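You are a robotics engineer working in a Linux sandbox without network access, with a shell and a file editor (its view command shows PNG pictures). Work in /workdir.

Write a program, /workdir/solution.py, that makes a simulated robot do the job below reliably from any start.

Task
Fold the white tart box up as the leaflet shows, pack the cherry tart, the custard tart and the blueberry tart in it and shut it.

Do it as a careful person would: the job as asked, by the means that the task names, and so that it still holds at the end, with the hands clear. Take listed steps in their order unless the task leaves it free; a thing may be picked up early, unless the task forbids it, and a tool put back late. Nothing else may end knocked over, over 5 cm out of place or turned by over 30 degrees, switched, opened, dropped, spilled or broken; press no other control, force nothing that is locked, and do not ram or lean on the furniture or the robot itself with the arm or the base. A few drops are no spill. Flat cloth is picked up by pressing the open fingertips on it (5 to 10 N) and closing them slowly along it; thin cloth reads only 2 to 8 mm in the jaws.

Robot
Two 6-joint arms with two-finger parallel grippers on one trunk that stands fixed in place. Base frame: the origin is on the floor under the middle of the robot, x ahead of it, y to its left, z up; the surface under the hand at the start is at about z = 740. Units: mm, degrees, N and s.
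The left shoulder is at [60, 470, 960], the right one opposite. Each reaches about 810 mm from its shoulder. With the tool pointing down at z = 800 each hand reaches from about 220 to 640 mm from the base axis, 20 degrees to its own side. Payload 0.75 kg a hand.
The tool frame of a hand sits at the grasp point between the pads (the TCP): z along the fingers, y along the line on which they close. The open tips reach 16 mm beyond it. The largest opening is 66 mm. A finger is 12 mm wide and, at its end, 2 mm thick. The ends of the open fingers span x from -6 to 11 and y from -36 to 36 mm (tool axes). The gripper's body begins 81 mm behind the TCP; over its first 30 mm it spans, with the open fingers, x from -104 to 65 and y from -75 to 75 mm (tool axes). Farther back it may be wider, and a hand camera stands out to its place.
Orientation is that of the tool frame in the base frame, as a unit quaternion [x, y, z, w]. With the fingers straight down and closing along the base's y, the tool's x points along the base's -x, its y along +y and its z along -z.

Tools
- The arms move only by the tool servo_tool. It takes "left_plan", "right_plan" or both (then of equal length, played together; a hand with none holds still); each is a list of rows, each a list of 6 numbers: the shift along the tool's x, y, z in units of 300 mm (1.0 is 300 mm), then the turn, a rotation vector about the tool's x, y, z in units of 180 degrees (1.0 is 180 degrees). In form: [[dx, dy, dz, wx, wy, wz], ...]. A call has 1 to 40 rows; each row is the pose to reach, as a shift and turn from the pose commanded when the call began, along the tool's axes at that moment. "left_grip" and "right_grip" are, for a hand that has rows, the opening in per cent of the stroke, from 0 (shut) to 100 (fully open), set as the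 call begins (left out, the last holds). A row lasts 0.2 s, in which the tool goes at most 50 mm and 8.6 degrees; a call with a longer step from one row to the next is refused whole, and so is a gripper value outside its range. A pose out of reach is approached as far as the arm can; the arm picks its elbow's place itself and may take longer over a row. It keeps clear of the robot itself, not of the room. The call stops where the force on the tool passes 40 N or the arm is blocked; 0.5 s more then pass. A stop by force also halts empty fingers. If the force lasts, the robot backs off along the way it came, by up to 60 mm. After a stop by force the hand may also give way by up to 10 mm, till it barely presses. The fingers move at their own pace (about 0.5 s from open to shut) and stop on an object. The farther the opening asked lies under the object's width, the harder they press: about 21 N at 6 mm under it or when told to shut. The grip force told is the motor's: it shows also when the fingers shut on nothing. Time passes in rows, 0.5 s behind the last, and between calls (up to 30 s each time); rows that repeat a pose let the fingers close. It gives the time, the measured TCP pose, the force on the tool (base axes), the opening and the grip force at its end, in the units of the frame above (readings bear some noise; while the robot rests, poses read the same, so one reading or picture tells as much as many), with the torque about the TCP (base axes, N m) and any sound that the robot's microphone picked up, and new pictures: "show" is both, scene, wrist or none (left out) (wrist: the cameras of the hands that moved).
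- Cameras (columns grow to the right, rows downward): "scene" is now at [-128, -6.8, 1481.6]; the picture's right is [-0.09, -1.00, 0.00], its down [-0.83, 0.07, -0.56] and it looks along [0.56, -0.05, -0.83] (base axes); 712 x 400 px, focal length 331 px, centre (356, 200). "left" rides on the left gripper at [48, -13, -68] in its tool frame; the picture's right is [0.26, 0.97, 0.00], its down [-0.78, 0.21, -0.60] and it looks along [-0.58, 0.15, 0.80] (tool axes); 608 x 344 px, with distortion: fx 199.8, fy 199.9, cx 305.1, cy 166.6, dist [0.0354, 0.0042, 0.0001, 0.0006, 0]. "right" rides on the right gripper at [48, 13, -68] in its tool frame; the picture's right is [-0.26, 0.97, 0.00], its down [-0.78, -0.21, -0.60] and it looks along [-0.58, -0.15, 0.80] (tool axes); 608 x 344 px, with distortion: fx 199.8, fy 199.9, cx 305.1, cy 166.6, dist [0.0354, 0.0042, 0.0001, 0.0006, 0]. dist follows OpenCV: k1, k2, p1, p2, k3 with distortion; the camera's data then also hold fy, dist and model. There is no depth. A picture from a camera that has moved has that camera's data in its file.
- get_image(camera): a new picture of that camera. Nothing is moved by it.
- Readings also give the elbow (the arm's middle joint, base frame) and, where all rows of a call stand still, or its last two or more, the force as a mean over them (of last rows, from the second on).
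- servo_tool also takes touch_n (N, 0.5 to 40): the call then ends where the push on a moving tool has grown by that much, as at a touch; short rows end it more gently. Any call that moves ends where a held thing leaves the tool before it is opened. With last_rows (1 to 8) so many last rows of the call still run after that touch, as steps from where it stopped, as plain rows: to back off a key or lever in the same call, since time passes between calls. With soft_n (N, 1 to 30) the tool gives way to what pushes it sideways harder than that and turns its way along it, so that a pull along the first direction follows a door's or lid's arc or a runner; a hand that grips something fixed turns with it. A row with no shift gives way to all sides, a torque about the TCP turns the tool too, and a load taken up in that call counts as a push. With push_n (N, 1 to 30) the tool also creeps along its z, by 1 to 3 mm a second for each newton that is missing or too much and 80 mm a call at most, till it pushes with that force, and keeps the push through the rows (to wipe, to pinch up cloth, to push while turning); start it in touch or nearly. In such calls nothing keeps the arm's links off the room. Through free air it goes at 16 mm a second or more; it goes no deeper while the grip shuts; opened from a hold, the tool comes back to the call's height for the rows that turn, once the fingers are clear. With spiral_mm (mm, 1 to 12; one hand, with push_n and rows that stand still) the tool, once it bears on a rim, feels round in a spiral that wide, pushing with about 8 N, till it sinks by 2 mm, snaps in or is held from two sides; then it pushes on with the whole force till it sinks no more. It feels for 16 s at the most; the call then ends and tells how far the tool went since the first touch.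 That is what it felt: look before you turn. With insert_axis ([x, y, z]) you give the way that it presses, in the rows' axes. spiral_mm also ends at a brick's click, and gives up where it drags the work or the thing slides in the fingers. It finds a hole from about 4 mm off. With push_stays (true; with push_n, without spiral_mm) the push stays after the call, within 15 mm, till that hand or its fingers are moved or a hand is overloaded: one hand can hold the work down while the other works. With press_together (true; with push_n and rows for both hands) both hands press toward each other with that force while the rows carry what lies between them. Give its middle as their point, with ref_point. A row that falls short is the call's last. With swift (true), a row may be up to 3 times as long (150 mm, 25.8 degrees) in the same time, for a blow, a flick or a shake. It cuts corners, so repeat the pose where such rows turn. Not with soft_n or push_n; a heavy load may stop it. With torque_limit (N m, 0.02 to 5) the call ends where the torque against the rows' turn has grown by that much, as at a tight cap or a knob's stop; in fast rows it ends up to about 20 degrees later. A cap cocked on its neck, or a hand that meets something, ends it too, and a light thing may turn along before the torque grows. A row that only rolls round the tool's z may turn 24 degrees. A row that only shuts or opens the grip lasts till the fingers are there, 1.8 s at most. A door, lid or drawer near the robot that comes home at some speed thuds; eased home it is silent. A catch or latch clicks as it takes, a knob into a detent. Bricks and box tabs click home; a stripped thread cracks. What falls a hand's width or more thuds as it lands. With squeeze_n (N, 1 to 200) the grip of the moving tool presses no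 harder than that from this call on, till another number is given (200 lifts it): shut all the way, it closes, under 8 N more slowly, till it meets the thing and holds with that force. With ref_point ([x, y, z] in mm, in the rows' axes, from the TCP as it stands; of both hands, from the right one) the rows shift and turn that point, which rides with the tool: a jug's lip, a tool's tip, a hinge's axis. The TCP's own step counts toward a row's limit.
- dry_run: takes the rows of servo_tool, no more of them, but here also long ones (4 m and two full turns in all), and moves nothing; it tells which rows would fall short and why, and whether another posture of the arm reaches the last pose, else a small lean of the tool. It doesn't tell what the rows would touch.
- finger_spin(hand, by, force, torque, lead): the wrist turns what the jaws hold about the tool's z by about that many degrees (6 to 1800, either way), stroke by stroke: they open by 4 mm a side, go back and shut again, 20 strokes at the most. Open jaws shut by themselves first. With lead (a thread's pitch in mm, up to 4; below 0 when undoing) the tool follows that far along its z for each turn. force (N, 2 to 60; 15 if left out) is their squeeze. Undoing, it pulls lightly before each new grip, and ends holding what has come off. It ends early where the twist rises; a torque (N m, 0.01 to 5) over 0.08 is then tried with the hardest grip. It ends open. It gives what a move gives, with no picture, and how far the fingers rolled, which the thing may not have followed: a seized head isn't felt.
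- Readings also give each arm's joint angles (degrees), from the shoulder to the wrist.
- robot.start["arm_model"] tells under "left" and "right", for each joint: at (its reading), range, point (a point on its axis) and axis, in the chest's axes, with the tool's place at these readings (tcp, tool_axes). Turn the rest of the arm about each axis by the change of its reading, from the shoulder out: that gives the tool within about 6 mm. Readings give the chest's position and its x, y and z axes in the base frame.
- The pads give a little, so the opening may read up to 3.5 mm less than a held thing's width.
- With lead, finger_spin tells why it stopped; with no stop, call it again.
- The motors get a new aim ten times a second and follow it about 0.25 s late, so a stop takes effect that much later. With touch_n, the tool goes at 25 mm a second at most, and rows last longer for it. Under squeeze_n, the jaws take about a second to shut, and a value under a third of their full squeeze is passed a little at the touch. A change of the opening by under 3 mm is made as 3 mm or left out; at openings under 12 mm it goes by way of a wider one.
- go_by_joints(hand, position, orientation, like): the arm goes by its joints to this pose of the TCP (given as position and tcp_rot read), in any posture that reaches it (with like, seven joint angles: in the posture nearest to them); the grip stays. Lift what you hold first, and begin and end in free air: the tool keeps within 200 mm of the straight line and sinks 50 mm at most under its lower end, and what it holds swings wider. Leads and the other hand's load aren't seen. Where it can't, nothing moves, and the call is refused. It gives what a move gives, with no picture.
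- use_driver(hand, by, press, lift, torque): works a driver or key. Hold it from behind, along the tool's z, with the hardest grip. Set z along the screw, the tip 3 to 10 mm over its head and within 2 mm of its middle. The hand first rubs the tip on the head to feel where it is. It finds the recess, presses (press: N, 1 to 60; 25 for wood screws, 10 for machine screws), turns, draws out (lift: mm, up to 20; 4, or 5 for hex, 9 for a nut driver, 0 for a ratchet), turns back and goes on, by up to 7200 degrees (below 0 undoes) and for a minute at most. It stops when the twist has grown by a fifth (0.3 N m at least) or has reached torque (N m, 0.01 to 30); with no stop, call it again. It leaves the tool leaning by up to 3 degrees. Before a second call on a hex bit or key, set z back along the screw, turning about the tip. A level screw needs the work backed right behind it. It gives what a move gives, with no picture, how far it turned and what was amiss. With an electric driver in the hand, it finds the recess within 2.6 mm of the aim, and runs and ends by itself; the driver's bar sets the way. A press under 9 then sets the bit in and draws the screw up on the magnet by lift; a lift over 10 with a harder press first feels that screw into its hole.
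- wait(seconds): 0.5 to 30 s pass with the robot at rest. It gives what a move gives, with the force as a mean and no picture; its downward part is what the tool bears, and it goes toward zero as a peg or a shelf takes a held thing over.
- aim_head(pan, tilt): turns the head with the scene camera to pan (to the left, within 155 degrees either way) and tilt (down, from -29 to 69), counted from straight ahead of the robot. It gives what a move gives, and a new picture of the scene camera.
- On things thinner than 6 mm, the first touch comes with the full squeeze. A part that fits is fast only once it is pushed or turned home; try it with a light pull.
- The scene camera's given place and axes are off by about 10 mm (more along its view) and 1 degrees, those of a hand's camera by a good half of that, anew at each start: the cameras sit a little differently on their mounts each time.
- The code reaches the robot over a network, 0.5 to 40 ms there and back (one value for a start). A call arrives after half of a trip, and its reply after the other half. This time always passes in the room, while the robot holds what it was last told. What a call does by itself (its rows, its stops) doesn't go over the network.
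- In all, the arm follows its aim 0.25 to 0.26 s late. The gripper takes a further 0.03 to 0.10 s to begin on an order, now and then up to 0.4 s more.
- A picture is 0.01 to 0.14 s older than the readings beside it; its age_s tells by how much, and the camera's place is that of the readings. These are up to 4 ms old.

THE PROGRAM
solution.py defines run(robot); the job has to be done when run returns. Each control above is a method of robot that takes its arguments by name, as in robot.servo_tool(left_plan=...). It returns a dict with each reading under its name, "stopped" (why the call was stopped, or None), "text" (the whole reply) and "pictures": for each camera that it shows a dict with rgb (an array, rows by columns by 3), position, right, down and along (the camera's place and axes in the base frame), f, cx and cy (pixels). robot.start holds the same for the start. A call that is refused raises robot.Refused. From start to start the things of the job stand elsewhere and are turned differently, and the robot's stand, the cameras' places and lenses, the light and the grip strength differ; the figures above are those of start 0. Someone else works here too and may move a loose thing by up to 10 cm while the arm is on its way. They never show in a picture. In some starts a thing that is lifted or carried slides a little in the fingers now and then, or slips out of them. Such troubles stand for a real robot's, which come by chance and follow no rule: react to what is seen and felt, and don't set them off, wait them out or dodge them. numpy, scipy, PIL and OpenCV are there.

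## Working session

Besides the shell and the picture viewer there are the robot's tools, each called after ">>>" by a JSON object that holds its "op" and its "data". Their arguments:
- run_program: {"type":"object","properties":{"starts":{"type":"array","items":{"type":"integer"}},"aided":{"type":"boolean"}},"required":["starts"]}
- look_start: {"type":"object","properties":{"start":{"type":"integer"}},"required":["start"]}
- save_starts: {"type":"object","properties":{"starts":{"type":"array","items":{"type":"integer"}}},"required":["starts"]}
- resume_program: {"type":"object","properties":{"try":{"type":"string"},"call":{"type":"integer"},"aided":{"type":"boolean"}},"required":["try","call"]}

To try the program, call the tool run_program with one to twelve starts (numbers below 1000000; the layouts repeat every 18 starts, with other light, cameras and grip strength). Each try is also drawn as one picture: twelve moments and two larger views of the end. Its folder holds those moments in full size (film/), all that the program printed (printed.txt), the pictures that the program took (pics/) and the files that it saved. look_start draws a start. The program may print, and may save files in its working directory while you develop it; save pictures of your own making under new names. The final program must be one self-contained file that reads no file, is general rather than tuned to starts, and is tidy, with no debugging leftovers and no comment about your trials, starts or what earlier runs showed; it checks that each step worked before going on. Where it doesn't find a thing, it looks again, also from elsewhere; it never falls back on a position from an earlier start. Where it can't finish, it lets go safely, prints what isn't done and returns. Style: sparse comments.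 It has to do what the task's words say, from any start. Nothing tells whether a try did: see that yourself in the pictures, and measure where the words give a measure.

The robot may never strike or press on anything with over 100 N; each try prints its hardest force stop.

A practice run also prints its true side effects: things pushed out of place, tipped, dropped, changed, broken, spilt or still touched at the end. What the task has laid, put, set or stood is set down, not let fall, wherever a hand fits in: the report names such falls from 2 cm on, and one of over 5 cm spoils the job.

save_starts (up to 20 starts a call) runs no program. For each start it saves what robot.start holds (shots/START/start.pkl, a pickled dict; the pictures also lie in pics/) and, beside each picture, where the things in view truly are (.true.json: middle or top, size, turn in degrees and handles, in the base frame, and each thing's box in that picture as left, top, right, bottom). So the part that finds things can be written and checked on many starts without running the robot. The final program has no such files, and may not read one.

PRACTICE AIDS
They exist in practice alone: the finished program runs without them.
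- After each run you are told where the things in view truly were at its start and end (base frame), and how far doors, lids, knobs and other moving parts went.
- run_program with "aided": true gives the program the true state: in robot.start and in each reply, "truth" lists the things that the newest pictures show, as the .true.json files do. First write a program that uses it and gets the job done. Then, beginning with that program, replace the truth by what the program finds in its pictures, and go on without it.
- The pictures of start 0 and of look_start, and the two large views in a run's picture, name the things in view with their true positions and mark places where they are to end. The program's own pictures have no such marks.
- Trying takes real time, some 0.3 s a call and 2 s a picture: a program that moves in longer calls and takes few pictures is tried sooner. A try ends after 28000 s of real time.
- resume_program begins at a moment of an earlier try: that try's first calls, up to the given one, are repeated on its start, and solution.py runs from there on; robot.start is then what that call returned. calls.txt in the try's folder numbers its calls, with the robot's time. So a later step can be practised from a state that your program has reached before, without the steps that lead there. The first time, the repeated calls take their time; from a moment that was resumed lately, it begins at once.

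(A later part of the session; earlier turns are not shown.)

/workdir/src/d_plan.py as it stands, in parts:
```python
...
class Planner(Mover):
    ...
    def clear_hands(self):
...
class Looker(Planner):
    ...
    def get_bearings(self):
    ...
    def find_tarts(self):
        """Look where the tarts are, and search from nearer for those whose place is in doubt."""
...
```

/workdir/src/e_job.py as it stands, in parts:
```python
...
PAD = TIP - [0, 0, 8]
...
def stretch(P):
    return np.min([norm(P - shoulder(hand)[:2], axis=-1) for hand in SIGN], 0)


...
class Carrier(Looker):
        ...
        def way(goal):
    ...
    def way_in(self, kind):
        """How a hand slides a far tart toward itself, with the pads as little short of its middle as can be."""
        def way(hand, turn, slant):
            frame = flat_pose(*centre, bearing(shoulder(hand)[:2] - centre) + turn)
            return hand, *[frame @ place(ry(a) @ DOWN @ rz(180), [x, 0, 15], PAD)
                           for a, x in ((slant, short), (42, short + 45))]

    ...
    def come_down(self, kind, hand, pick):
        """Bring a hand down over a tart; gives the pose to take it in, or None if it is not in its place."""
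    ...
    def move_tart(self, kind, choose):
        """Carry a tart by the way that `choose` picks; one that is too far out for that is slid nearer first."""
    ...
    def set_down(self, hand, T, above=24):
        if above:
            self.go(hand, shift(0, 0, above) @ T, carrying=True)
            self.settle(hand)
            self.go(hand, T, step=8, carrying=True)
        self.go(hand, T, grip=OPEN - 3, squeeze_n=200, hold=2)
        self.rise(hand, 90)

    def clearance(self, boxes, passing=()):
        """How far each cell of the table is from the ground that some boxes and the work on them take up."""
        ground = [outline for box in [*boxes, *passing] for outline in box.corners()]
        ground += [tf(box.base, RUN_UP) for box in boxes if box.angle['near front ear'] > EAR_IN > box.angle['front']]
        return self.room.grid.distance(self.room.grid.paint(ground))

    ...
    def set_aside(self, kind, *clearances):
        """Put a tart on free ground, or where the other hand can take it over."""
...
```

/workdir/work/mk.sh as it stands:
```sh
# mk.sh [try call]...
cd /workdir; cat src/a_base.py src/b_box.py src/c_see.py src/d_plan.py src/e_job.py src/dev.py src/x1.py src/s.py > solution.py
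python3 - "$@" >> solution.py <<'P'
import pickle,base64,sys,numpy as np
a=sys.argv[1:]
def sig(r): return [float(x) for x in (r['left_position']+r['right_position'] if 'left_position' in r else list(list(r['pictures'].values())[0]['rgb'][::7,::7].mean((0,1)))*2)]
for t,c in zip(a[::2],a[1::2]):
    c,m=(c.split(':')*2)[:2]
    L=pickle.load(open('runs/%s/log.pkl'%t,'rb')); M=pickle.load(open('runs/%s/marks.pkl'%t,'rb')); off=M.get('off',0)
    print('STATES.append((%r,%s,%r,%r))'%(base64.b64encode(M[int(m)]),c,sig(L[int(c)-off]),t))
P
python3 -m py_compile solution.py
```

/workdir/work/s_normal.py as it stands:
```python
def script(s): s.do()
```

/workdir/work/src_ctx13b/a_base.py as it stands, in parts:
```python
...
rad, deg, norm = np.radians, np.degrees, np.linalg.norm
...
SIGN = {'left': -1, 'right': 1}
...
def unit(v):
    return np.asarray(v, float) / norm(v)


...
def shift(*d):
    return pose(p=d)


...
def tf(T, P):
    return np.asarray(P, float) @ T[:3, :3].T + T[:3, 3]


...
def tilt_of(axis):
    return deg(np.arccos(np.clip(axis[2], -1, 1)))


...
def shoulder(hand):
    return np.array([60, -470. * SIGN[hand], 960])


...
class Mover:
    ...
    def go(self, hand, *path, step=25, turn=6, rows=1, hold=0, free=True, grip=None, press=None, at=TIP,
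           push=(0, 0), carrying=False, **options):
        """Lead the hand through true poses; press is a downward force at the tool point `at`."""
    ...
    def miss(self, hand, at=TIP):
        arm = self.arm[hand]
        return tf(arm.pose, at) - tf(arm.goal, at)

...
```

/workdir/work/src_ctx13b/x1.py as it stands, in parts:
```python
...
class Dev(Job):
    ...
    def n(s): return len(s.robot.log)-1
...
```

```bash
cd /workdir && cat > src/s.py <<'E'
def script(s):
    s.get_bearings()
    kind=max(s.tarts,key=lambda k:stretch(s.tarts[k]))
    def true():
        t=[t for t in s.robot.get_image(camera='scene')['truth'] if t['name']==kind+' tart']
        return (np.array(t[0]['centre'][:2]),round(stretch(np.array(t[0]['centre'][:2]))),t[0].get('tilt')) if t else None
    c0=s.tarts[kind]; hand=min(SIGN,key=lambda h:norm(c0-shoulder(h)[:2])); S=shoulder(hand)[:2]; d=unit(c0-S)
    goals=[S+d*r for r in (724,736,746)]
    if norm(c0-[615,45])<15: goals=[np.array([728.,231]),np.array([715.,235])]+goals[1:2]
    pin=s.pinch
    def pinch(k,h,T):
        pin(k,h,T); a=s.arm[h]; print('   pinch',s.n(),h,'slant',round(tilt_of(-T[:3,2])),'short %.0f'%norm(tf(T,PAD)[:2]-s.tarts[k]),'w',a.width,'F',a.force,'miss',s.miss(h),'q2',a.q[1].round(1))
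    s.pinch=pinch
    for goal in goals:
        try:
            c=s.tarts[kind]; s.tarts[kind]=goal; (h,pick,put),room=s.way_in(kind); s.tarts[kind]=c
            near=goal+tf(put,PAD)[:2]-tf(pick,PAD)[:2]; print('goal',goal,'room',round(room))
            s.move_tart(kind,lambda way:way(near)); s.find_tarts()
            put=s.come_down(kind,h,shift(*s.tarts[kind]-near,0)@put)
            s.pinch(kind,h,put); s.go(h,pick,step=6,free=False); s.set_down(h,pick,0); s.find_tarts()
            print(' out',s.n(),true(),'seen',s.tarts[kind])
            s.set_aside(kind,s.clearance([s.box])); s.find_tarts()
            print(' back',s.n(),true())
        except Exception as e:
            print(' FAILED',s.n(),repr(e)[:150]); s.clear_hands(); s.find_tarts(); print(true())
E
bash work/mk.sh; cp src/s.py work/s_far.py; cp work/s_normal.py src/s.py
```

```text
(no output)
```

>>> {"op": "run_program", "data": {"starts": [108,105,124,125,114,115], "aided": true}}

```text
start 108: the program ran to its end; ended at 338 s after 203 calls; force stops 0; side effects: none; picture: runs/087_start108/film.png
truly, at the start (base frame, mm): white tart box middle [405.0, 266.0, 741.0], turned 67.0 degrees; cherry tart middle [355.0, 37.0, 751.0], turned 77.0 degrees; white tart box inside top [404.0, 267.0, 743.0], turned 67.0 degrees; custard tart middle [522.0, -59.0, 751.0], turned 163.0 degrees; blueberry tart middle [615.0, 45.0, 751.0], turned -29.0 degrees; white tart box back wall middle [299.0, 312.0, 741.0], turned to -0.0 degrees (shut 90.0, open 0.0); white tart box right back ear middle [343.0, 413.0, 741.0], turned to 0.0 degrees (shut 90.0, open 0.0); white tart box left back ear middle [256.0, 211.0, 741.0], turned to 0.0 degrees (shut 90.0, open 0.0);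 white tart box right side middle [449.0, 368.0, 741.0], turned to -0.0 degrees (shut 90.0, open 0.0); white tart box left side middle [361.0, 165.0, 741.0], turned to -0.0 degrees (shut 90.0, open 0.0); white tart box left front ear middle [467.0, 119.0, 741.0], turned to -0.0 degrees (shut 90.0, open 0.0); white tart box lid middle [197.0, 356.0, 741.0], turned to 0.0 degrees (shut 90.0, open 0.0); white tart box front wall middle [512.0, 220.0, 741.0], turned to -0.0 degrees (shut 90.0, open 0.0); white tart box right lid wing middle [234.0, 449.0, 741.0], turned to 0.0 degrees (shut 90.0, open 0.0); leaflet middle [589.0, 468.0, 873.0], turned -38.0 degrees; white tart box right front ear middle [555.0, 322.0, 741.0], turned to -0.0 degrees (shut 90.0, open 0.0)
truly, at the end (base frame, mm): white tart box middle [405.0, 266.0, 741.0], turned 67.0 degrees; cherry tart middle [355.0, 37.0, 751.0], turned 77.0 degrees; white tart box inside top [404.0, 267.0, 743.0], turned 67.0 degrees; custard tart middle [522.0, -59.0, 751.0], turned 163.0 degrees; blueberry tart middle [528.0, 71.0, 751.0], turned -15.0 degrees; white tart box right back ear middle [343.0, 413.0, 741.0], turned to 0.0 degrees (shut 90.0, open 0.0); white tart box right lid wing middle [234.0, 449.0, 741.0], turned to 0.0 degrees (shut 90.0, open 0.0); white tart box lid middle [197.0, 356.0, 741.0], turned to 0.0 degrees (shut 90.0, open 0.0); white tart box back wall middle [299.0, 312.0, 741.0], turned to -0.0 degrees (shut 90.0, open 0.0); white tart box right side middle [449.0, 368.0, 741.0], turned to -0.0 degrees (shut 90.0, open 0.0); leaflet middle [590.0, 469.0, 873.0], turned -38.0 degrees; white tart box left back ear middle [256.0, 211.0, 741.0], turned to 0.0 degrees (shut 90.0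, open 0.0); white tart box right front ear middle [555.0, 322.0, 741.0], turned to -0.0 degrees (shut 90.0, open 0.0); white tart box left side middle [361.0, 165.0, 741.0], turned to -0.0 degrees (shut 90.0, open 0.0); white tart box front wall middle [512.0, 220.0, 741.0], turned to -0.0 degrees (shut 90.0, open 0.0); white tart box wall top middle [539.0, 209.0, 741.0], turned to -0.0 degrees (shut 90.0, open 0.0)
truly, parts that move: white tart box back wall turns from 90 (shut) to 0 (open) degrees: -0 at the start, -0 to -0 on the way, -0 at the end; white tart box right back ear turns from 90 (shut) to 0 (open) degrees: 0 at the start, 0 to 0 on the way, 0 at the end; white tart box left back ear turns from 90 (shut) to 0 (open) degrees: 0 at the start, 0 to 0 on the way, 0 at the end; white tart box right side turns from 90 (shut) to 0 (open) degrees: -0 at the start, -0 to -0 on the way, -0 at the end; white tart box left side turns from 90 (shut) to 0 (open) degrees: -0 at the start, -0 to -0 on the way, -0 at the end; white tart box left front ear turns from 90 (shut) to 0 (open) degrees: -0 at the start, -0 to -0 on the way, -0 at the end; white tart box lid turns from 90 (shut) to 0 (open) degrees: 0 at the start, 0 to 0 on the way, 0 at the end; white tart box front wall turns from 90 (shut) to 0 (open) degrees: -0 at the start, -0 to -0 on the way, -0 at the end
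  survey 6 (412.5 263.2 -23.4) 
# 28 (405 266 -23) err [ 9.1 -2.   0.3] sh0.93
  sight rejected right 35
  sight rejected right 37
  sight rejected right 39
  sight rejected right 41
  sight rejected right 43
# 48 (405 266 -23) err [ 7.  -2.9  0. ] sh0.93
# 51 (405 266 -23) err [ 4.8 -6.7 -0.6] sh0.94
  tarts off 52 {'cu': array([ 3., -8.]), 'bl': array([ 2., -8.]), 'ch': array([ 2., -6.])}
goal [728. 231.] room -23
  carry 57 blueberry left [620.  32.] -> [684. 223.] slants [42, 42]
   pinch 59 left slant 42 short 2 w 45.0 F [ 1.  -0.9 -0.1] miss [ 0.1 -0.6 -0.4] q2 66.3
  tarts off 70 {'cu': array([ 3., -8.]), 'ch': array([ 2., -6.]), 'bl': array([ 6., -8.])}
    w 29.3
 FAILED 82 Failed('the fingers have missed the blueberry tart')
  tarts off 85 {'cu': array([ 3., -8.]), 'ch': array([ 2., -6.]), 'bl': array([ 6., -8.])}
(array([692., 233.]), 675, 0)
goal [715. 235.] room -27
  carry 94 blueberry left [702. 225.] -> [671. 227.] slants [42, 42]
   pinch 96 left slant 42 short 2 w 41.9 F [ 1.  -0.7  0.1] miss [-0.4 -1.6 -0.9] q2 65.9
  tarts off 107 {'cu': array([ 3., -8.]), 'ch': array([ 2., -6.]), 'bl': array([ 6., -8.])}
  NOTE 117 stopped in row 11 (left hand): the held thing left the tool
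    w 29.7
 FAILED 122 Failed('the fingers have missed the blueberry tart')
  tarts off 125 {'cu': array([ 3., -8.]), 'ch': array([ 2., -6.]), 'bl': array([ 6., -8.])}
(array([680., 237.]), 662, 0)
goal [641.   18.2] room -22
  carry 133 blueberry left [684. 226.] -> [605.  46.] slants [33, 33]
   pinch 135 left slant 33 short 2 w 44.7 F [-0.5  0.3 -0. ] miss [-0.  -0.5  0.5] q2 64.1
  tarts off 149 {'cu': array([ 3., -8.]), 'ch': array([ 2., -6.]), 'bl': array([ 3., -9.])}
   pinch 157 left slant 42 short 5 w 46.2 F [-0.8  0.8  0.2] miss [1.  0.2 1.3] q2 61.6
  tarts off 163 {'cu': array([ 3., -8.]), 'ch': array([ 2., -6.]), 'bl': array([ 4., -8.])}
 out 163 (array([631.,  31.]), 720, 0) seen [635.   22.5]
   pinch 174 left slant 50 short 2 w 44.3 F [0.2 0.3 0. ] miss [ 1.   1.  -0.2] q2 69.5
  tarts off 180 {'cu': array([ 3., -8.]), 'ch': array([ 2., -6.]), 'bl': array([  3., -10.])}
  carry 187 blueberry left [597.  50.] -> [535.  60.] slants [33, 33]
   pinch 189 left slant 33 short 0 w 44.5 F [-0.3  0.2 -0. ] miss [0.6 0.  1.7] q2 62.8
  tarts off 202 {'cu': array([ 3., -8.]), 'ch': array([ 2., -6.]), 'bl': array([ 5., -9.])}
 back 202 (array([528.,  71.]), 615, 0)
calls 203 real 351

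start 105: the program ran to its end; ended at 364 s after 229 calls; force stops 0; side effects: none; picture: runs/087_start105/film.png
truly, at the start (base frame, mm): white tart box middle [419.0, 229.0, 741.0], turned 44.0 degrees; cherry tart middle [678.0, -130.0, 751.0], turned -157.0 degrees; white tart box inside top [418.0, 230.0, 743.0], turned 44.0 degrees; custard tart middle [539.0, -129.0, 751.0], turned -22.0 degrees; blueberry tart middle [334.0, -10.0, 751.0], turned -121.0 degrees; white tart box back wall middle [339.0, 313.0, 741.0], turned to -0.0 degrees (shut 90.0, open 0.0); white tart box left side middle [339.0, 153.0, 741.0], turned to -0.0 degrees (shut 90.0, open 0.0); white tart box right side middle [499.0, 305.0, 741.0], turned to -0.0 degrees (shut 90.0, open 0.0); white tart box left back ear middle [259.0, 236.0, 741.0], turned to 0.0 degrees (shut 90.0, open 0.0); white tart box front wall middle [499.0, 145.0, 741.0], turned to -0.0 degrees (shut 90.0, open 0.0); leaflet middle [577.0, 420.0, 873.0], turned -49.0 degrees; white tart box right back ear middle [419.0, 389.0, 741.0], turned to 0.0 degrees (shut 90.0, open 0.0); white tart box left front ear middle [418.0, 70.0, 741.0], turned to -0.0 degrees (shut 90.0, open 0.0); white tart box wall top middle [519.0, 124.0, 741.0], turned to -0.0 degrees (shut 90.0, open 0.0); white tart box right front ear middle [578.0, 222.0, 741.0], turned to -0.0 degrees (shut 90.0, open 0.0); white tart box inner wall middle [540.0, 102.0, 741.0], turned to -0.0 degrees (shut 90.0, open 0.0)
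truly, at the end (base frame, mm): white tart box middle [419.0, 229.0, 741.0], turned 44.0 degrees; cherry tart middle [662.0, -143.0, 751.0], turned -165.0 degrees; white tart box inside top [418.0, 230.0, 743.0], turned 44.0 degrees; custard tart middle [539.0, -129.0, 751.0], turned -22.0 degrees; blueberry tart middle [334.0, -10.0, 751.0], turned -121.0 degrees; white tart box right lid wing middle [333.0, 464.0, 741.0], turned to 0.0 degrees (shut 90.0, open 0.0); white tart box lid middle [263.0, 393.0, 741.0], turned to 0.0 degrees (shut 90.0, open 0.0); white tart box lid flap middle [189.0, 469.0, 741.0], turned to 0.0 degrees (shut 90.0, open 0.0); white tart box right back ear middle [419.0, 389.0, 741.0], turned to 0.0 degrees (shut 90.0, open 0.0); white tart box back wall middle [339.0, 313.0, 741.0], turned to -0.0 degrees (shut 90.0, open 0.0); white tart box left lid wing middle [188.0, 326.0, 741.0], turned to 0.0 degrees (shut 90.0, open 0.0); white tart box left back ear middle [259.0, 236.0, 741.0], turned to 0.0 degrees (shut 90.0, open 0.0); leaflet middle [577.0, 420.0, 873.0], turned -49.0 degrees; white tart box right side middle [499.0, 305.0, 741.0], turned to -0.0 degrees (shut 90.0, open 0.0); white tart box left side middle [339.0, 153.0, 741.0], turned to -0.0 degrees (shut 90.0, open 0.0); white tart box right front ear middle [578.0, 222.0, 741.0], turned to -0.0 degrees (shut 90.0, open 0.0)
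truly, parts that move: white tart box back wall turns from 90 (shut) to 0 (open) degrees: -0 at the start, -0 to -0 on the way, -0 at the end; white tart box left side turns from 90 (shut) to 0 (open) degrees: -0 at the start, -0 to -0 on the way, -0 at the end; white tart box right side turns from 90 (shut) to 0 (open) degrees: -0 at the start, -0 to -0 on the way, -0 at the end; white tart box left back ear turns from 90 (shut) to 0 (open) degrees: 0 at the start, 0 to 0 on the way, 0 at the end; white tart box front wall turns from 90 (shut) to 0 (open) degrees: -0 at the start, -0 to -0 on the way, -0 at the end; white tart box right back ear turns from 90 (shut) to 0 (open) degrees: 0 at the start, 0 to 0 on the way, 0 at the end; white tart box left front ear turns from 90 (shut) to 0 (open) degrees: -0 at the start, -0 to -0 on the way, -0 at the end; white tart box wall top turns from 90 (shut) to 0 (open) degrees: -0 at the start, -0 to -0 on the way, -0 at the end
[ 682. -136.] -> [ 657. -146.] slants [42, 42]
   pinch 64 right slant 42 short 0 w 44.4 F [ 0.6  0.5 -0.2] miss [ 0.2 -0.8 -0.8] q2 64.7
  tarts off 75 {'cu': array([ 5., -1.]), 'bl': array([4., 0.]), 'ch': array([ 4., -6.])}
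   pinch 84 right slant 42 short 0 w 43.5 F [-0.6 -0.2 -0.1] miss [ 0.4 -1.4 -0.5] q2 57.2
  tarts off 90 {'cu': array([ 5., -1.]), 'bl': array([4., 0.]), 'ch': array([ 4., -0.])}
 out 90 (array([ 692., -122.]), 721, 0) seen [ 696.5 -122.5]
   pinch 100 right slant 50 short 2 w 43.2 F [1.7 0.9 0.3] miss [ 0.1 -2.1  1.1] q2 65.6
  tarts off 106 {'cu': array([ 5., -1.]), 'bl': array([4., 0.]), 'ch': array([4., 0.])}
  carry 114 cherry right [ 655. -146.] -> [ 585. -180.] slants [33, 33]
   pinch 116 right slant 33 short 2 w 45.6 F [-0.1  0.2 -0.1] miss [0.  0.1 1.9] q2 61.2
  tarts off 130 {'cu': array([ 5., -1.]), 'bl': array([4., 0.]), 'ch': array([ 3., -5.])}
 back 130 (array([ 584., -175.]), 601, 0)
goal [ 706.6 -118.4] room -22
  carry 139 cherry right [ 587. -178.] -> [ 667. -140.] slants [42, 42]
   pinch 141 right slant 42 short 0 w 40.2 F [ 1.2  0.3 -0.1] miss [-0.3 -0.8 -2. ] q2 53.3
  tarts off 155 {'cu': array([ 5., -1.]), 'bl': array([4., 0.]), 'ch': array([ 4., -5.])}
   pinch 165 right slant 42 short 5 w 43.2 F [0.1 0.2 0.1] miss [0.9 0.9 3.2] q2 59.3
  tarts off 171 {'cu': array([ 5., -1.]), 'bl': array([4., 0.]), 'ch': array([ 4., -2.])}
 out 171 (array([ 703., -116.]), 734, 0) seen [ 706.5 -117.5]
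   pinch 182 right slant 50 short 10 w 44.1 F [-0.1 -0.1 -0.2] miss [ 1.4 -1.6  1.3] q2 66.8
  tarts off 188 {'cu': array([ 5., -1.]), 'bl': array([4., 0.]), 'ch': array([ 4., -0.])}
  carry 196 cherry right [ 666. -142.] -> [ 585. -180.] slants [42, 42]
   pinch 198 right slant 42 short 2 w 43.2 F [ 2.6  1.5 -0. ] miss [ 1.  -1.1 -0.2] q2 60.6
  tarts off 210 {'cu': array([ 5., -1.]), 'bl': array([4., 0.]), 'ch': array([ 4., -5.])}
 back 210 (array([ 581., -175.]), 599, 0)
goal [ 715.4 -113.6] room -22
  carry 219 cherry right [ 585. -182.] -> [ 676. -135.] slants [42, 42]
   pinch 221 right slant 42 short 2 w 42.3 F [0.8 1.3 0.3] miss [ 1.7 -0.7  2. ] q2 58.3
  NOTE 223 stopped in row 16 (right hand): the held thing left the tool
 FAILED 225 Stopped('the right hand was stopped (stopped in row 16 (right hand): the held thing left the tool; the commanded pose is now the measured one)')
  tarts off 228 {'cu': array([ 5., -1.]), 'bl': array([4., 0.]), 'ch': array([ 4., -2.])}
(array([ 662., -143.]), 685, 0)
calls 229 real 385

start 124: the program ran to its end; ended at 384 s after 240 calls; force stops 0; side effects: none; picture: runs/087_start124/film.png
truly, at the start (base frame, mm): white tart box middle [363.0, 350.0, 741.0], turned 70.0 degrees; cherry tart middle [478.0, 130.0, 751.0], turned -104.0 degrees; white tart box inside top [362.0, 351.0, 743.0], turned 70.0 degrees; custard tart middle [562.0, -8.0, 751.0], turned 80.0 degrees; blueberry tart middle [368.0, 55.0, 751.0], turned 75.0 degrees; white tart box left side middle [325.0, 246.0, 741.0], turned to -0.0 degrees (shut 90.0, open 0.0); white tart box left front ear middle [433.0, 207.0, 741.0], turned to -0.0 degrees (shut 90.0, open 0.0); white tart box back wall middle [255.0, 390.0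, 741.0], turned to -0.0 degrees (shut 90.0, open 0.0); white tart box right side middle [401.0, 454.0, 741.0], turned to -0.0 degrees (shut 90.0, open 0.0); white tart box left back ear middle [217.0, 286.0, 741.0], turned to 0.0 degrees (shut 90.0, open 0.0); white tart box front wall middle [472.0, 310.0, 741.0], turned to -0.0 degrees (shut 90.0, open 0.0); white tart box right back ear middle [293.0, 493.0, 741.0], turned to 0.0 degrees (shut 90.0, open 0.0); white tart box wall top middle [500.0, 300.0, 741.0], turned to -0.0 degrees (shut 90.0, open 0.0); white tart box right front ear middle [509.0, 414.0, 741.0], turned to -0.0 degrees (shut 90.0, open 0.0); leaflet middle [573.0, 525.0, 873.0], turned -34.0 degrees; white tart box lid middle [151.0, 428.0, 741.0], turned to 0.0 degrees (shut 90.0, open 0.0)
truly, at the end (base frame, mm): white tart box middle [363.0, 350.0, 741.0], turned 70.0 degrees; cherry tart middle [478.0, 130.0, 751.0], turned -104.0 degrees; white tart box inside top [362.0, 351.0, 743.0], turned 70.0 degrees; custard tart middle [533.0, 116.0, 751.0], turned 95.0 degrees; blueberry tart middle [368.0, 55.0, 751.0], turned 75.0 degrees; white tart box right back ear middle [293.0, 493.0, 741.0], turned to 0.0 degrees (shut 90.0, open 0.0); white tart box back wall middle [255.0, 390.0, 741.0], turned to -0.0 degrees (shut 90.0, open 0.0); white tart box right side middle [401.0, 454.0, 741.0], turned to -0.0 degrees (shut 90.0, open 0.0); white tart box right lid wing middle [182.0, 523.0, 741.0], turned to 0.0 degrees (shut 90.0, open 0.0); white tart box lid middle [151.0, 428.0, 741.0], turned to 0.0 degrees (shut 90.0, open 0.0); white tart box left back ear middle [217.0, 286.0, 741.0], turned to 0.0 degrees (shut 90.0, open 0.0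); white tart box left side middle [325.0, 246.0, 741.0], turned to -0.0 degrees (shut 90.0, open 0.0); white tart box right front ear middle [509.0, 414.0, 741.0], turned to -0.0 degrees (shut 90.0, open 0.0); white tart box front wall middle [472.0, 310.0, 741.0], turned to -0.0 degrees (shut 90.0, open 0.0); leaflet middle [573.0, 525.0, 873.0], turned -34.0 degrees; white tart box wall top middle [500.0, 300.0, 741.0], turned to -0.0 degrees (shut 90.0, open 0.0)
truly, parts that move: white tart box left side turns from 90 (shut) to 0 (open) degrees: -0 at the start, -0 to -0 on the way, -0 at the end; white tart box left front ear turns from 90 (shut) to 0 (open) degrees: -0 at the start, -0 to -0 on the way, -0 at the end; white tart box back wall turns from 90 (shut) to 0 (open) degrees: -0 at the start, -0 to -0 on the way, -0 at the end; white tart box right side turns from 90 (shut) to 0 (open) degrees: -0 at the start, -0 to -0 on the way, -0 at the end; white tart box left back ear turns from 90 (shut) to 0 (open) degrees: 0 at the start, 0 to 0 on the way, 0 at the end; white tart box front wall turns from 90 (shut) to 0 (open) degrees: -0 at the start, -0 to -0 on the way, -0 at the end; white tart box right back ear turns from 90 (shut) to 0 (open) degrees: 0 at the start, 0 to 0 on the way, 0 at the end; white tart box wall top turns from 90 (shut) to 0 (open) degrees: -0 at the start, -0 to -0 on the way, -0 at the end
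  survey 6 (352.9 359.5 -19.6) 
# 28 (363 350 -20) err [-3.2  8.9  0.8] sh0.87
# 46 (363 350 -20) err [4.8 4.1 0.6] sh0.87
# 49 (363 350 -20) err [ 3.3  0.7 -0. ] sh0.88
goal [594.6  18.2] room 2
  carry 58 custard left [570. -10.] -> [569.  55.] slants [42, 42]
   pinch 60 left slant 42 short 5 w 42.8 F [ 1.8 -1.6  0.1] miss [ 0.5  0.1 -0.1] q2 63.1
  tarts off 73 {'ch': array([3., 2.]), 'bl': array([4., 1.]), 'cu': array([ 7., -4.])}
   pinch 83 left slant 42 short 3 w 41.6 F [-0.7  0.2 -0.1] miss [-0.6  0.3 -0.5] q2 54.8
 out 89 (array([588.,  27.]), 689, 0) seen [592.5  27.5]
  carry 97 custard left [594.  26.] -> [510.  75.] slants [42, 42]
   pinch 99 left slant 42 short 2 w 41.2 F [ 1.7 -1.4 -0.2] miss [-0.4  0.2 -0.6] q2 61.8
  tarts off 112 {'ch': array([3., 2.]), 'bl': array([4., 1.]), 'cu': array([ 5., -4.])}
 back 112 (array([505.,  77.]), 594, 0)
goal [603.5  26.3] room 1
  carry 121 custard left [510.  76.] -> [577.  63.] slants [24, 24]
   pinch 123 left slant 24 short 2 w 42.8 F [ 1.  -0.8 -0.2] miss [1.3 0.5 0.7] q2 49.1
   pinch 146 left slant 42 short 3 w 41.4 F [ 1.  -0.5  0.1] miss [-0.  -0.7  1.2] q2 55.3
 out 152 (array([596.,  32.]), 692, 0) seen [600.   32.5]
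  carry 161 custard left [602.  30.] -> [545. 115.] slants [42, 42]
   pinch 163 left slant 42 short 4 w 40.9 F [ 0.4 -0.3  0.2] miss [0.6 0.5 1.5] q2 62.3
  tarts off 177 {'ch': array([3., 2.]), 'bl': array([4., 1.]), 'cu': array([6., 1.])}
 back 177 (array([535., 116.]), 592, 0)
goal [610.9  33. ] room 0
  carry 186 custard left [539. 115.] -> [570.  51.] slants [24, 24]
   pinch 188 left slant 24 short 0 w 43.2 F [ 0.5 -0.4 -0.1] miss [ 1.   0.1 -0. ] q2 49.1
   pinch 210 left slant 42 short 4 w 41.6 F [ 0.3 -0.  -0.1] miss [-0.5  0.2 -1.1] q2 56.0
 out 216 (array([601.,  34.]), 695, 0) seen [605.  34.]
  carry 223 custard left [607.  32.] -> [545. 115.] slants [42, 42]
   pinch 225 left slant 42 short 6 w 43.7 F [-0.1  0.2  0.1] miss [2.1 0.3 1.7] q2 63.2
  tarts off 239 {'ch': array([3., 2.]), 'bl': array([4., 1.]), 'cu': array([8., 0.])}
 back 239 (array([533., 116.]), 591, 0)
calls 240 real 426

start 125: the program ran to its end; ended at 377 s after 244 calls; force stops 0; side effects: none; picture: runs/087_start125/film.png
truly, at the start (base frame, mm): white tart box middle [316.0, 114.0, 741.0], turned 29.0 degrees; cherry tart middle [585.0, -11.0, 751.0], turned 19.0 degrees; white tart box inside top [316.0, 115.0, 743.0], turned 29.0 degrees; custard tart middle [464.0, -116.0, 751.0], turned 150.0 degrees; blueberry tart middle [536.0, 144.0, 751.0], turned -136.0 degrees; white tart box right side middle [414.0, 167.0, 741.0], turned to -0.0 degrees (shut 90.0, open 0.0); white tart box right back ear middle [359.0, 268.0, 741.0], turned to 0.0 degrees (shut 90.0, open 0.0); white tart box back wall middle [261.0, 216.0, 741.0], turned to -0.0 degrees (shut 90.0, open 0.0); white tart box inner wall middle [400.0, -40.0, 741.0], turned to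 -0.0 degrees (shut 90.0, open 0.0); white tart box left front ear middle [274.0, -40.0, 741.0], turned to -0.0 degrees (shut 90.0, open 0.0); white tart box wall top middle [386.0, -14.0, 741.0], turned to -0.0 degrees (shut 90.0, open 0.0); white tart box front wall middle [372.0, 12.0, 741.0], turned to -0.0 degrees (shut 90.0, open 0.0); white tart box right front ear middle [468.0, 66.0, 741.0], turned to -0.0 degrees (shut 90.0, open 0.0); white tart box left side middle [219.0, 61.0, 741.0], turned to -0.0 degrees (shut 90.0, open 0.0); white tart box right lid wing middle [295.0, 364.0, 741.0], turned to 0.0 degrees (shut 90.0, open 0.0); white tart box lid middle [208.0, 313.0, 741.0], turned to 0.0 degrees (shut 90.0, open 0.0)
truly, at the end (base frame, mm): white tart box middle [316.0, 114.0, 741.0], turned 29.0 degrees; cherry tart middle [544.0, 87.0, 751.0], turned -23.0 degrees; white tart box inside top [316.0, 115.0, 743.0], turned 29.0 degrees; custard tart middle [464.0, -116.0, 751.0], turned 150.0 degrees; blueberry tart middle [536.0, 144.0, 751.0], turned -136.0 degrees; white tart box right lid wing middle [295.0, 364.0, 741.0], turned to 0.0 degrees (shut 90.0, open 0.0); white tart box lid middle [208.0, 313.0, 741.0], turned to 0.0 degrees (shut 90.0, open 0.0); leaflet middle [533.0, 525.0, 873.0], turned -35.0 degrees; white tart box right back ear middle [359.0, 268.0, 741.0], turned to 0.0 degrees (shut 90.0, open 0.0); white tart box back wall middle [261.0, 216.0, 741.0], turned to -0.0 degrees (shut 90.0, open 0.0); white tart box right side middle [414.0, 167.0, 741.0], turned to -0.0 degrees (shut 90.0, open 0.0); white tart box left side middle [219.0, 61.0, 741.0], turned to -0.0 degrees (shut 90.0, open 0.0)
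truly, parts that move: white tart box right side turns from 90 (shut) to 0 (open) degrees: -0 at the start, -0 to -0 on the way, -0 at the end; white tart box right back ear turns from 90 (shut) to 0 (open) degrees: 0 at the start, 0 to 0 on the way, 0 at the end; white tart box back wall turns from 90 (shut) to 0 (open) degrees: -0 at the start, -0 to -0 on the way, -0 at the end; white tart box inner wall turns from 90 (shut) to 0 (open) degrees: -0 at the start, -0 to -0 on the way, -0 at the end; white tart box left front ear turns from 90 (shut) to 0 (open) degrees: -0 at the start, -0 to -0 on the way, -0 at the end; white tart box wall top turns from 90 (shut) to 0 (open) degrees: -0 at the start, -0 to -0 on the way, -0 at the end; white tart box front wall turns from 90 (shut) to 0 (open) degrees: -0 at the start, -0 to -0 on the way, -0 at the end; white tart box right front ear turns from 90 (shut) to 0 (open) degrees: -0 at the start, -0 to -0 on the way, -0 at the end
  survey 6 (317.5 107.8 -62.2) 
  sight rejected left 14
# 29 (316 114 -62) err [ 7.5 -6.1 -0.6] sh0.91
  sight rejected right 33
  sight rejected right 47
# 50 (316 114 -62) err [ 0.2  1.3 -0.1] sh0.91
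goal [605.1   6.5] room -12
  carry 62 cherry left [587. -15.] -> [579.  44.] slants [42, 42]
   pinch 64 left slant 42 short 2 w 43.4 F [ 1.4 -1.2  0.3] miss [-0.8 -0.2 -1.7] q2 67.8
   pinch 86 left slant 42 short 0 w 43.2 F [ 1.2 -0.8 -0. ] miss [ 0.9 -0.2  0.2] q2 58.1
 out 92 (array([605.,  17.]), 709, 0) seen [605.  16.]
  carry 98 cherry left [607.  12.] -> [545.  80.] slants [42, 42]
   pinch 100 left slant 42 short 0 w 44.4 F [ 1.3 -1.  -0.2] miss [0.2 1.2 0.1] q2 66.7
 back 114 (array([545.,  86.]), 619, 0)
goal [614.1  14.4] room -14
  carry 123 cherry left [545.  82.] -> [588.  51.] slants [33, 33]
   pinch 125 left slant 33 short 2 w 46.6 F [-0.6  0.2 -0.1] miss [ 0.2 -0.5  1.8] q2 53.2
   pinch 149 left slant 42 short 0 w 41.1 F [-0.2  0.2 -0.1] miss [ 1.4 -0.1  1.7] q2 59.6
 out 155 (array([614.,  24.]), 711, 0) seen [614.   22.5]
  carry 164 cherry left [616.  19.] -> [545.  80.] slants [42, 42]
   pinch 166 left slant 42 short 2 w 43.4 F [ 0.8 -0.7  0. ] miss [ 0.5  0.7 -0.5] q2 67.6
 back 180 (array([545.,  88.]), 617, 0)
goal [621.6  21. ] room -13
  carry 189 cherry left [545.  84.] -> [586.  49.] slants [33, 33]
   pinch 191 left slant 33 short 2 w 44.2 F [ 1.1 -0.6 -0.2] miss [ 0.4  0.3 -0.1] q2 53.1
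   pinch 215 left slant 42 short 0 w 43.4 F [-0.8  0.7 -0. ] miss [0.7 0.3 0.7] q2 57.6
 out 221 (array([620.,  27.]), 714, 0) seen [620.  26.]
  carry 228 cherry left [622.  22.] -> [545.  80.] slants [42, 42]
   pinch 230 left slant 42 short 0 w 42.0 F [-0.7  0.2  0. ] miss [ 0.3 -0.3  2.8] q2 68.1
 back 243 (array([544.,  87.]), 617, 0)
calls 244 real 419

start 114: the program ran to its end; ended at 426 s after 258 calls; force stops 0; side effects: none; picture: runs/087_start114/film.png
truly, at the start (base frame, mm): white tart box middle [398.0, 47.0, 741.0], turned 12.0 degrees; cherry tart middle [324.0, -234.0, 751.0], turned 120.0 degrees; white tart box inside top [398.0, 49.0, 743.0], turned 12.0 degrees; custard tart middle [427.0, -218.0, 751.0], turned 20.0 degrees; blueberry tart middle [676.0, -257.0, 751.0], turned 104.0 degrees; white tart box inner wall middle [435.0, -124.0, 741.0], turned to -0.0 degrees (shut 90.0, open 0.0); white tart box left side middle [290.0, 24.0, 741.0], turned to -0.0 degrees (shut 90.0, open 0.0); white tart box wall top middle [429.0, -95.0, 741.0], turned to -0.0 degrees (shut 90.0, open 0.0); white tart box left back ear middle [266.0, 136.0, 741.0], turned to 0.0 degrees (shut 90.0, open 0.0); white tart box front wall middle [423.0, -66.0, 741.0], turned to -0.0 degrees (shut 90.0, open 0.0); white tart box left front ear middle [314.0, -89.0, 741.0], turned to -0.0 degrees (shut 90.0, open 0.0); white tart box back wall middle [374.0, 160.0, 741.0], turned to -0.0 degrees (shut 90.0, open 0.0); white tart box right front ear middle [531.0, -42.0, 741.0], turned to -0.0 degrees (shut 90.0, open 0.0); white tart box left lid wing middle [252.0, 251.0, 741.0], turned to 0.0 degrees (shut 90.0, open 0.0);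 white tart box right side middle [507.0, 70.0, 741.0], turned to -0.0 degrees (shut 90.0, open 0.0); white tart box lid middle [351.0, 268.0, 741.0], turned to -0.0 degrees (shut 90.0, open 0.0)
truly, at the end (base frame, mm): white tart box middle [398.0, 47.0, 741.0], turned 12.0 degrees; cherry tart middle [324.0, -234.0, 751.0], turned 120.0 degrees; white tart box inside top [398.0, 49.0, 743.0], turned 12.0 degrees; custard tart middle [427.0, -218.0, 751.0], turned 20.0 degrees; blueberry tart middle [734.0, -236.0, 751.0], turned 145.0 degrees; white tart box lid flap middle [329.0, 372.0, 741.0], turned to 0.0 degrees (shut 90.0, open 0.0); white tart box lid middle [351.0, 268.0, 741.0], turned to -0.0 degrees (shut 90.0, open 0.0); white tart box left lid wing middle [252.0, 251.0, 741.0], turned to 0.0 degrees (shut 90.0, open 0.0); white tart box right lid wing middle [448.0, 293.0, 741.0], turned to 0.0 degrees (shut 90.0, open 0.0); white tart box back wall middle [374.0, 160.0, 741.0], turned to -0.0 degrees (shut 90.0, open 0.0); white tart box left back ear middle [266.0, 136.0, 741.0], turned to 0.0 degrees (shut 90.0, open 0.0); white tart box right back ear middle [482.0, 183.0, 741.0], turned to 0.0 degrees (shut 90.0, open 0.0); white tart box inner wall middle [435.0, -124.0, 741.0], turned to -0.0 degrees (shut 90.0, open 0.0); white tart box left front ear middle [314.0, -89.0, 741.0], turned to -0.0 degrees (shut 90.0, open 0.0); white tart box wall top middle [429.0, -95.0, 741.0], turned to -0.0 degrees (shut 90.0, open 0.0); white tart box front wall middle [423.0, -66.0, 741.0], turned to -0.0 degrees (shut 90.0, open 0.0)
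truly, parts that move: white tart box inner wall turns from 90 (shut) to 0 (open) degrees: -0 at the start, -0 to -0 on the way, -0 at the end; white tart box left side turns from 90 (shut) to 0 (open) degrees: -0 at the start, -0 to -0 on the way, -0 at the end; white tart box wall top turns from 90 (shut) to 0 (open) degrees: -0 at the start, -0 to -0 on the way, -0 at the end; white tart box left back ear turns from 90 (shut) to 0 (open) degrees: 0 at the start, 0 to 0 on the way, 0 at the end; white tart box front wall turns from 90 (shut) to 0 (open) degrees: -0 at the start, -0 to -0 on the way, -0 at the end; white tart box left front ear turns from 90 (shut) to 0 (open) degrees: -0 at the start, -0 to -0 on the way, -0 at the end; white tart box back wall turns from 90 (shut) to 0 (open) degrees: -0 at the start, -0 to -0 on the way, -0 at the end; white tart box right front ear turns from 90 (shut) to 0 (open) degrees: -0 at the start, -0 to -0 on the way, -0 at the end
  survey 6 (401.8 56.5 -77.4) 
  sight rejected left 14
# 29 (398 47 -78) err [-2.   9.5  0.7] sh0.82
  sight rejected right 33
# 50 (398 47 -78) err [-0.7  2.2  0.6] sh0.80
# 53 (398 47 -78) err [-2.  -0.3  0.7] sh0.79
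goal [ 744.  -232.6] room -14
  carry 61 blueberry right [ 675. -256.] -> [ 701. -247.] slants [33, 33]
   pinch 63 right slant 33 short 0 w 47.1 F [ 2.1  0.4 -0.1] miss [ 0.5 -0.7  0.5] q2 54.8
   pinch 83 right slant 42 short 0 w 44.5 F [ 1.8  0.5 -0.2] miss [ 0.6 -0.1 -0.1] q2 57.4
 out 89 (array([ 745., -232.]), 725, 0) seen [ 745. -230.]
   pinch 100 right slant 50 short 2 w 46.7 F [-2.  -0.6 -0.2] miss [-0.8 -0.8 -1.6] q2 65.2
  carry 113 blueberry right [ 705. -244.] -> [ 625. -270.] slants [33, 33]
   pinch 115 right slant 33 short 2 w 46.7 F [-1.  -0.5  0.2] miss [-0.1 -0.6 -0.6] q2 62.4
 back 128 (array([ 626., -269.]), 601, 0)
goal [ 755.3 -228.6] room -22
  carry 137 blueberry right [ 626. -270.] -> [ 713. -243.] slants [42, 42]
   pinch 139 right slant 42 short 1 w 46.7 F [0.2 0.1 0. ] miss [-0.  -1.3  0.3] q2 48.1
   pinch 159 right slant 42 short 3 w 44.8 F [-1.6 -0.5 -0. ] miss [ 1.8 -1.6  0.9] q2 58.7
 out 165 (array([ 758., -230.]), 738, 0) seen [ 757.5 -229. ]
   pinch 176 right slant 50 short 7 w 42.2 F [-1.3 -0.5  0.4] miss [2.2 0.2 5. ] q2 65.9
  NOTE 177 stopped in row 6 (right hand): the held thing left the tool
    w 30.8
   pinch 195 right slant 50 short 3 w 44.5 F [1.3 0.3 0.6] miss [ 1.1 -1.4  1.3] q2 65.6
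  carry 209 blueberry right [ 710. -245.] -> [ 625. -270.] slants [42, 42]
   pinch 211 right slant 42 short 0 w 43.3 F [ 0.4  0.3 -0.2] miss [ 0.2 -2.5 -1. ] q2 59.4
 back 222 (array([ 627., -273.]), 600, 0)
goal [ 764.7 -225.3] room -22
  carry 230 blueberry right [ 627. -272.] -> [ 722. -240.] slants [42, 42]
   pinch 232 right slant 42 short 0 w 42.9 F [0.6 0.3 0.1] miss [ 0.2 -1.3  0.5] q2 48.1
    w 30.8
 FAILED 254 Failed('the fingers have missed the blueberry tart')
(array([ 734., -236.]), 713, 0)
calls 258 real 450

start 115: the program ran to its end; ended at 397 s after 254 calls; force stops 0; side effects: none; picture: runs/087_start115/film.png
truly, at the start (base frame, mm): white tart box middle [409.0, 273.0, 741.0], turned 44.0 degrees; cherry tart middle [339.0, -10.0, 751.0], turned -8.0 degrees; white tart box inside top [408.0, 275.0, 743.0], turned 44.0 degrees; custard tart middle [513.0, -42.0, 751.0], turned 33.0 degrees; blueberry tart middle [605.0, 80.0, 751.0], turned 79.0 degrees; white tart box back wall middle [328.0, 356.0, 741.0], turned to -0.0 degrees (shut 90.0, open 0.0); white tart box left side middle [330.0, 196.0, 741.0], turned to -0.0 degrees (shut 90.0, open 0.0); white tart box left back ear middle [250.0, 278.0, 741.0], turned to 0.0 degrees (shut 90.0, open 0.0); white tart box right side middle [488.0, 351.0, 741.0], turned to -0.0 degrees (shut 90.0, open 0.0); white tart box right back ear middle [408.0, 433.0, 741.0], turned to 0.0 degrees (shut 90.0, open 0.0); white tart box front wall middle [491.0, 191.0, 741.0], turned to -0.0 degrees (shut 90.0, open 0.0); white tart box left front ear middle [411.0, 114.0, 741.0], turned to -0.0 degrees (shut 90.0, open 0.0); white tart box lid middle [251.0, 435.0,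 741.0], turned to 0.0 degrees (shut 90.0, open 0.0); white tart box wall top middle [511.0, 169.0, 741.0], turned to -0.0 degrees (shut 90.0, open 0.0); white tart box left lid wing middle [177.0, 367.0, 741.0], turned to 0.0 degrees (shut 90.0, open 0.0); white tart box right front ear middle [569.0, 269.0, 741.0], turned to -0.0 degrees (shut 90.0, open 0.0)
truly, at the end (base frame, mm): white tart box middle [409.0, 273.0, 741.0], turned 44.0 degrees; cherry tart middle [339.0, -10.0, 751.0], turned -8.0 degrees; white tart box inside top [408.0, 275.0, 743.0], turned 44.0 degrees; custard tart middle [513.0, -42.0, 751.0], turned 33.0 degrees; blueberry tart middle [663.0, 41.0, 751.0], turned 99.0 degrees; white tart box lid middle [251.0, 435.0, 741.0], turned to 0.0 degrees (shut 90.0, open 0.0); white tart box right lid wing middle [320.0, 508.0, 741.0], turned to 0.0 degrees (shut 90.0, open 0.0); white tart box back wall middle [328.0, 356.0, 741.0], turned to -0.0 degrees (shut 90.0, open 0.0); white tart box right back ear middle [408.0, 433.0, 741.0], turned to 0.0 degrees (shut 90.0, open 0.0); white tart box left lid wing middle [177.0, 367.0, 741.0], turned to 0.0 degrees (shut 90.0, open 0.0); white tart box lid flap middle [177.0, 511.0, 741.0], turned to 0.0 degrees (shut 90.0, open 0.0); white tart box left back ear middle [250.0, 278.0, 741.0], turned to 0.0 degrees (shut 90.0, open 0.0); white tart box right side middle [488.0, 351.0, 741.0], turned to -0.0 degrees (shut 90.0, open 0.0); leaflet middle [591.0, 480.0, 873.0], turned -38.0 degrees; white tart box left side middle [330.0, 196.0, 741.0], turned to -0.0 degrees (shut 90.0, open 0.0); white tart box front wall middle [491.0, 191.0, 741.0], turned to -0.0 degrees (shut 90.0, open 0.0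)
truly, parts that move: white tart box back wall turns from 90 (shut) to 0 (open) degrees: -0 at the start, -0 to -0 on the way, -0 at the end; white tart box left side turns from 90 (shut) to 0 (open) degrees: -0 at the start, -0 to -0 on the way, -0 at the end; white tart box left back ear turns from 90 (shut) to 0 (open) degrees: 0 at the start, 0 to 0 on the way, 0 at the end; white tart box right side turns from 90 (shut) to 0 (open) degrees: -0 at the start, -0 to -0 on the way, -0 at the end; white tart box right back ear turns from 90 (shut) to 0 (open) degrees: 0 at the start, 0 to 0 on the way, 0 at the end; white tart box front wall turns from 90 (shut) to 0 (open) degrees: -0 at the start, -0 to -0 on the way, -0 at the end; white tart box left front ear turns from 90 (shut) to 0 (open) degrees: -0 at the start, -0 to -0 on the way, -0 at the end; white tart box lid turns from 90 (shut) to 0 (open) degrees: 0 at the start, 0 to 0 on the way, 0 at the end
  survey 6 (399.9 280.1 -45.5) 
  sight rejected left 13
# 28 (409 273 -46) err [-9.5  7.3  0.1] sh0.92
# 48 (409 273 -46) err [ 3.  -0.4 -0.2] sh0.92
goal [650.8  51.5] room -14
  carry 60 blueberry left [610.  80.] -> [614.  78.] slants [33, 33]
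   pinch 62 left slant 33 short 2 w 42.1 F [-0.5  0.3  0.2] miss [-1.1  0.2 -0.1] q2 60.8
  tarts off 72 {'cu': array([4., 2.]), 'ch': array([4., 1.]), 'bl': array([ 6., -0.])}
   pinch 79 left slant 42 short 2 w 47.1 F [-0.7  0.4 -0.2] miss [-1.   0.9 -1.8] q2 58.0
  tarts off 85 {'cu': array([4., 2.]), 'ch': array([4., 1.]), 'bl': array([6., 2.])}
 out 85 (array([646.,  51.]), 720, 0) seen [651.5  52.5]
   pinch 96 left slant 50 short 4 w 43.7 F [-1.   0.7 -0. ] miss [-0.2  1.3 -1.1] q2 67.0
  carry 110 blueberry left [614.  81.] -> [585.  95.] slants [33, 33]
   pinch 112 left slant 33 short 2 w 41.9 F [-0.   0.1 -0. ] miss [-0.2  0.  -0.5] q2 61.5
 back 125 (array([580.,  95.]), 641, 0)
goal [660.6  44.6] room -22
  carry 132 blueberry left [586.  94.] -> [624.  71.] slants [42, 42]
   pinch 134 left slant 42 short 0 w 44.5 F [ 0.4 -0.6 -0.3] miss [ 0.3 -0.1  1.4] q2 53.3
  tarts off 147 {'cu': array([4., 2.]), 'ch': array([4., 1.]), 'bl': array([5., 1.])}
   pinch 157 left slant 42 short 8 w 43.4 F [ 0.5 -0.5 -0.1] miss [-0.8  1.5 -1.2] q2 59.1
  tarts off 163 {'cu': array([4., 2.]), 'ch': array([4., 1.]), 'bl': array([6., 2.])}
 out 163 (array([657.,  44.]), 733, 0) seen [662.5  46.5]
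   pinch 174 left slant 50 short 14 w 46.3 F [0.  0.2 0. ] miss [0.1 0.3 0. ] q2 68.0
  carry 188 blueberry left [627.  74.] -> [585.  95.] slants [42, 42]
   pinch 190 left slant 42 short 2 w 42.4 F [-0.2  0.1 -0.1] miss [0.6 0.1 1.4] q2 60.8
  tarts off 203 {'cu': array([4., 2.]), 'ch': array([4., 1.]), 'bl': array([5., 1.])}
 back 203 (array([580.,  99.]), 639, 0)
goal [668.8  38.8] room -22
  carry 212 blueberry left [585.  98.] -> [632.  65.] slants [42, 42]
   pinch 214 left slant 42 short 2 w 41.9 F [ 0.9 -0.6  0.2] miss [1.8 0.9 1. ] q2 52.8
   pinch 234 left slant 42 short 19 w 43.9 F [ 0.2 -0.   0. ] miss [0.8 0.  0.8] q2 59.1
 out 240 (array([663.,  41.]), 740, 0) seen [667.5  42.5]
 FAILED 249 NoRoom('a hand finds no room for its work')
(array([663.,  41.]), 740, 0)
calls 254 real 444
```

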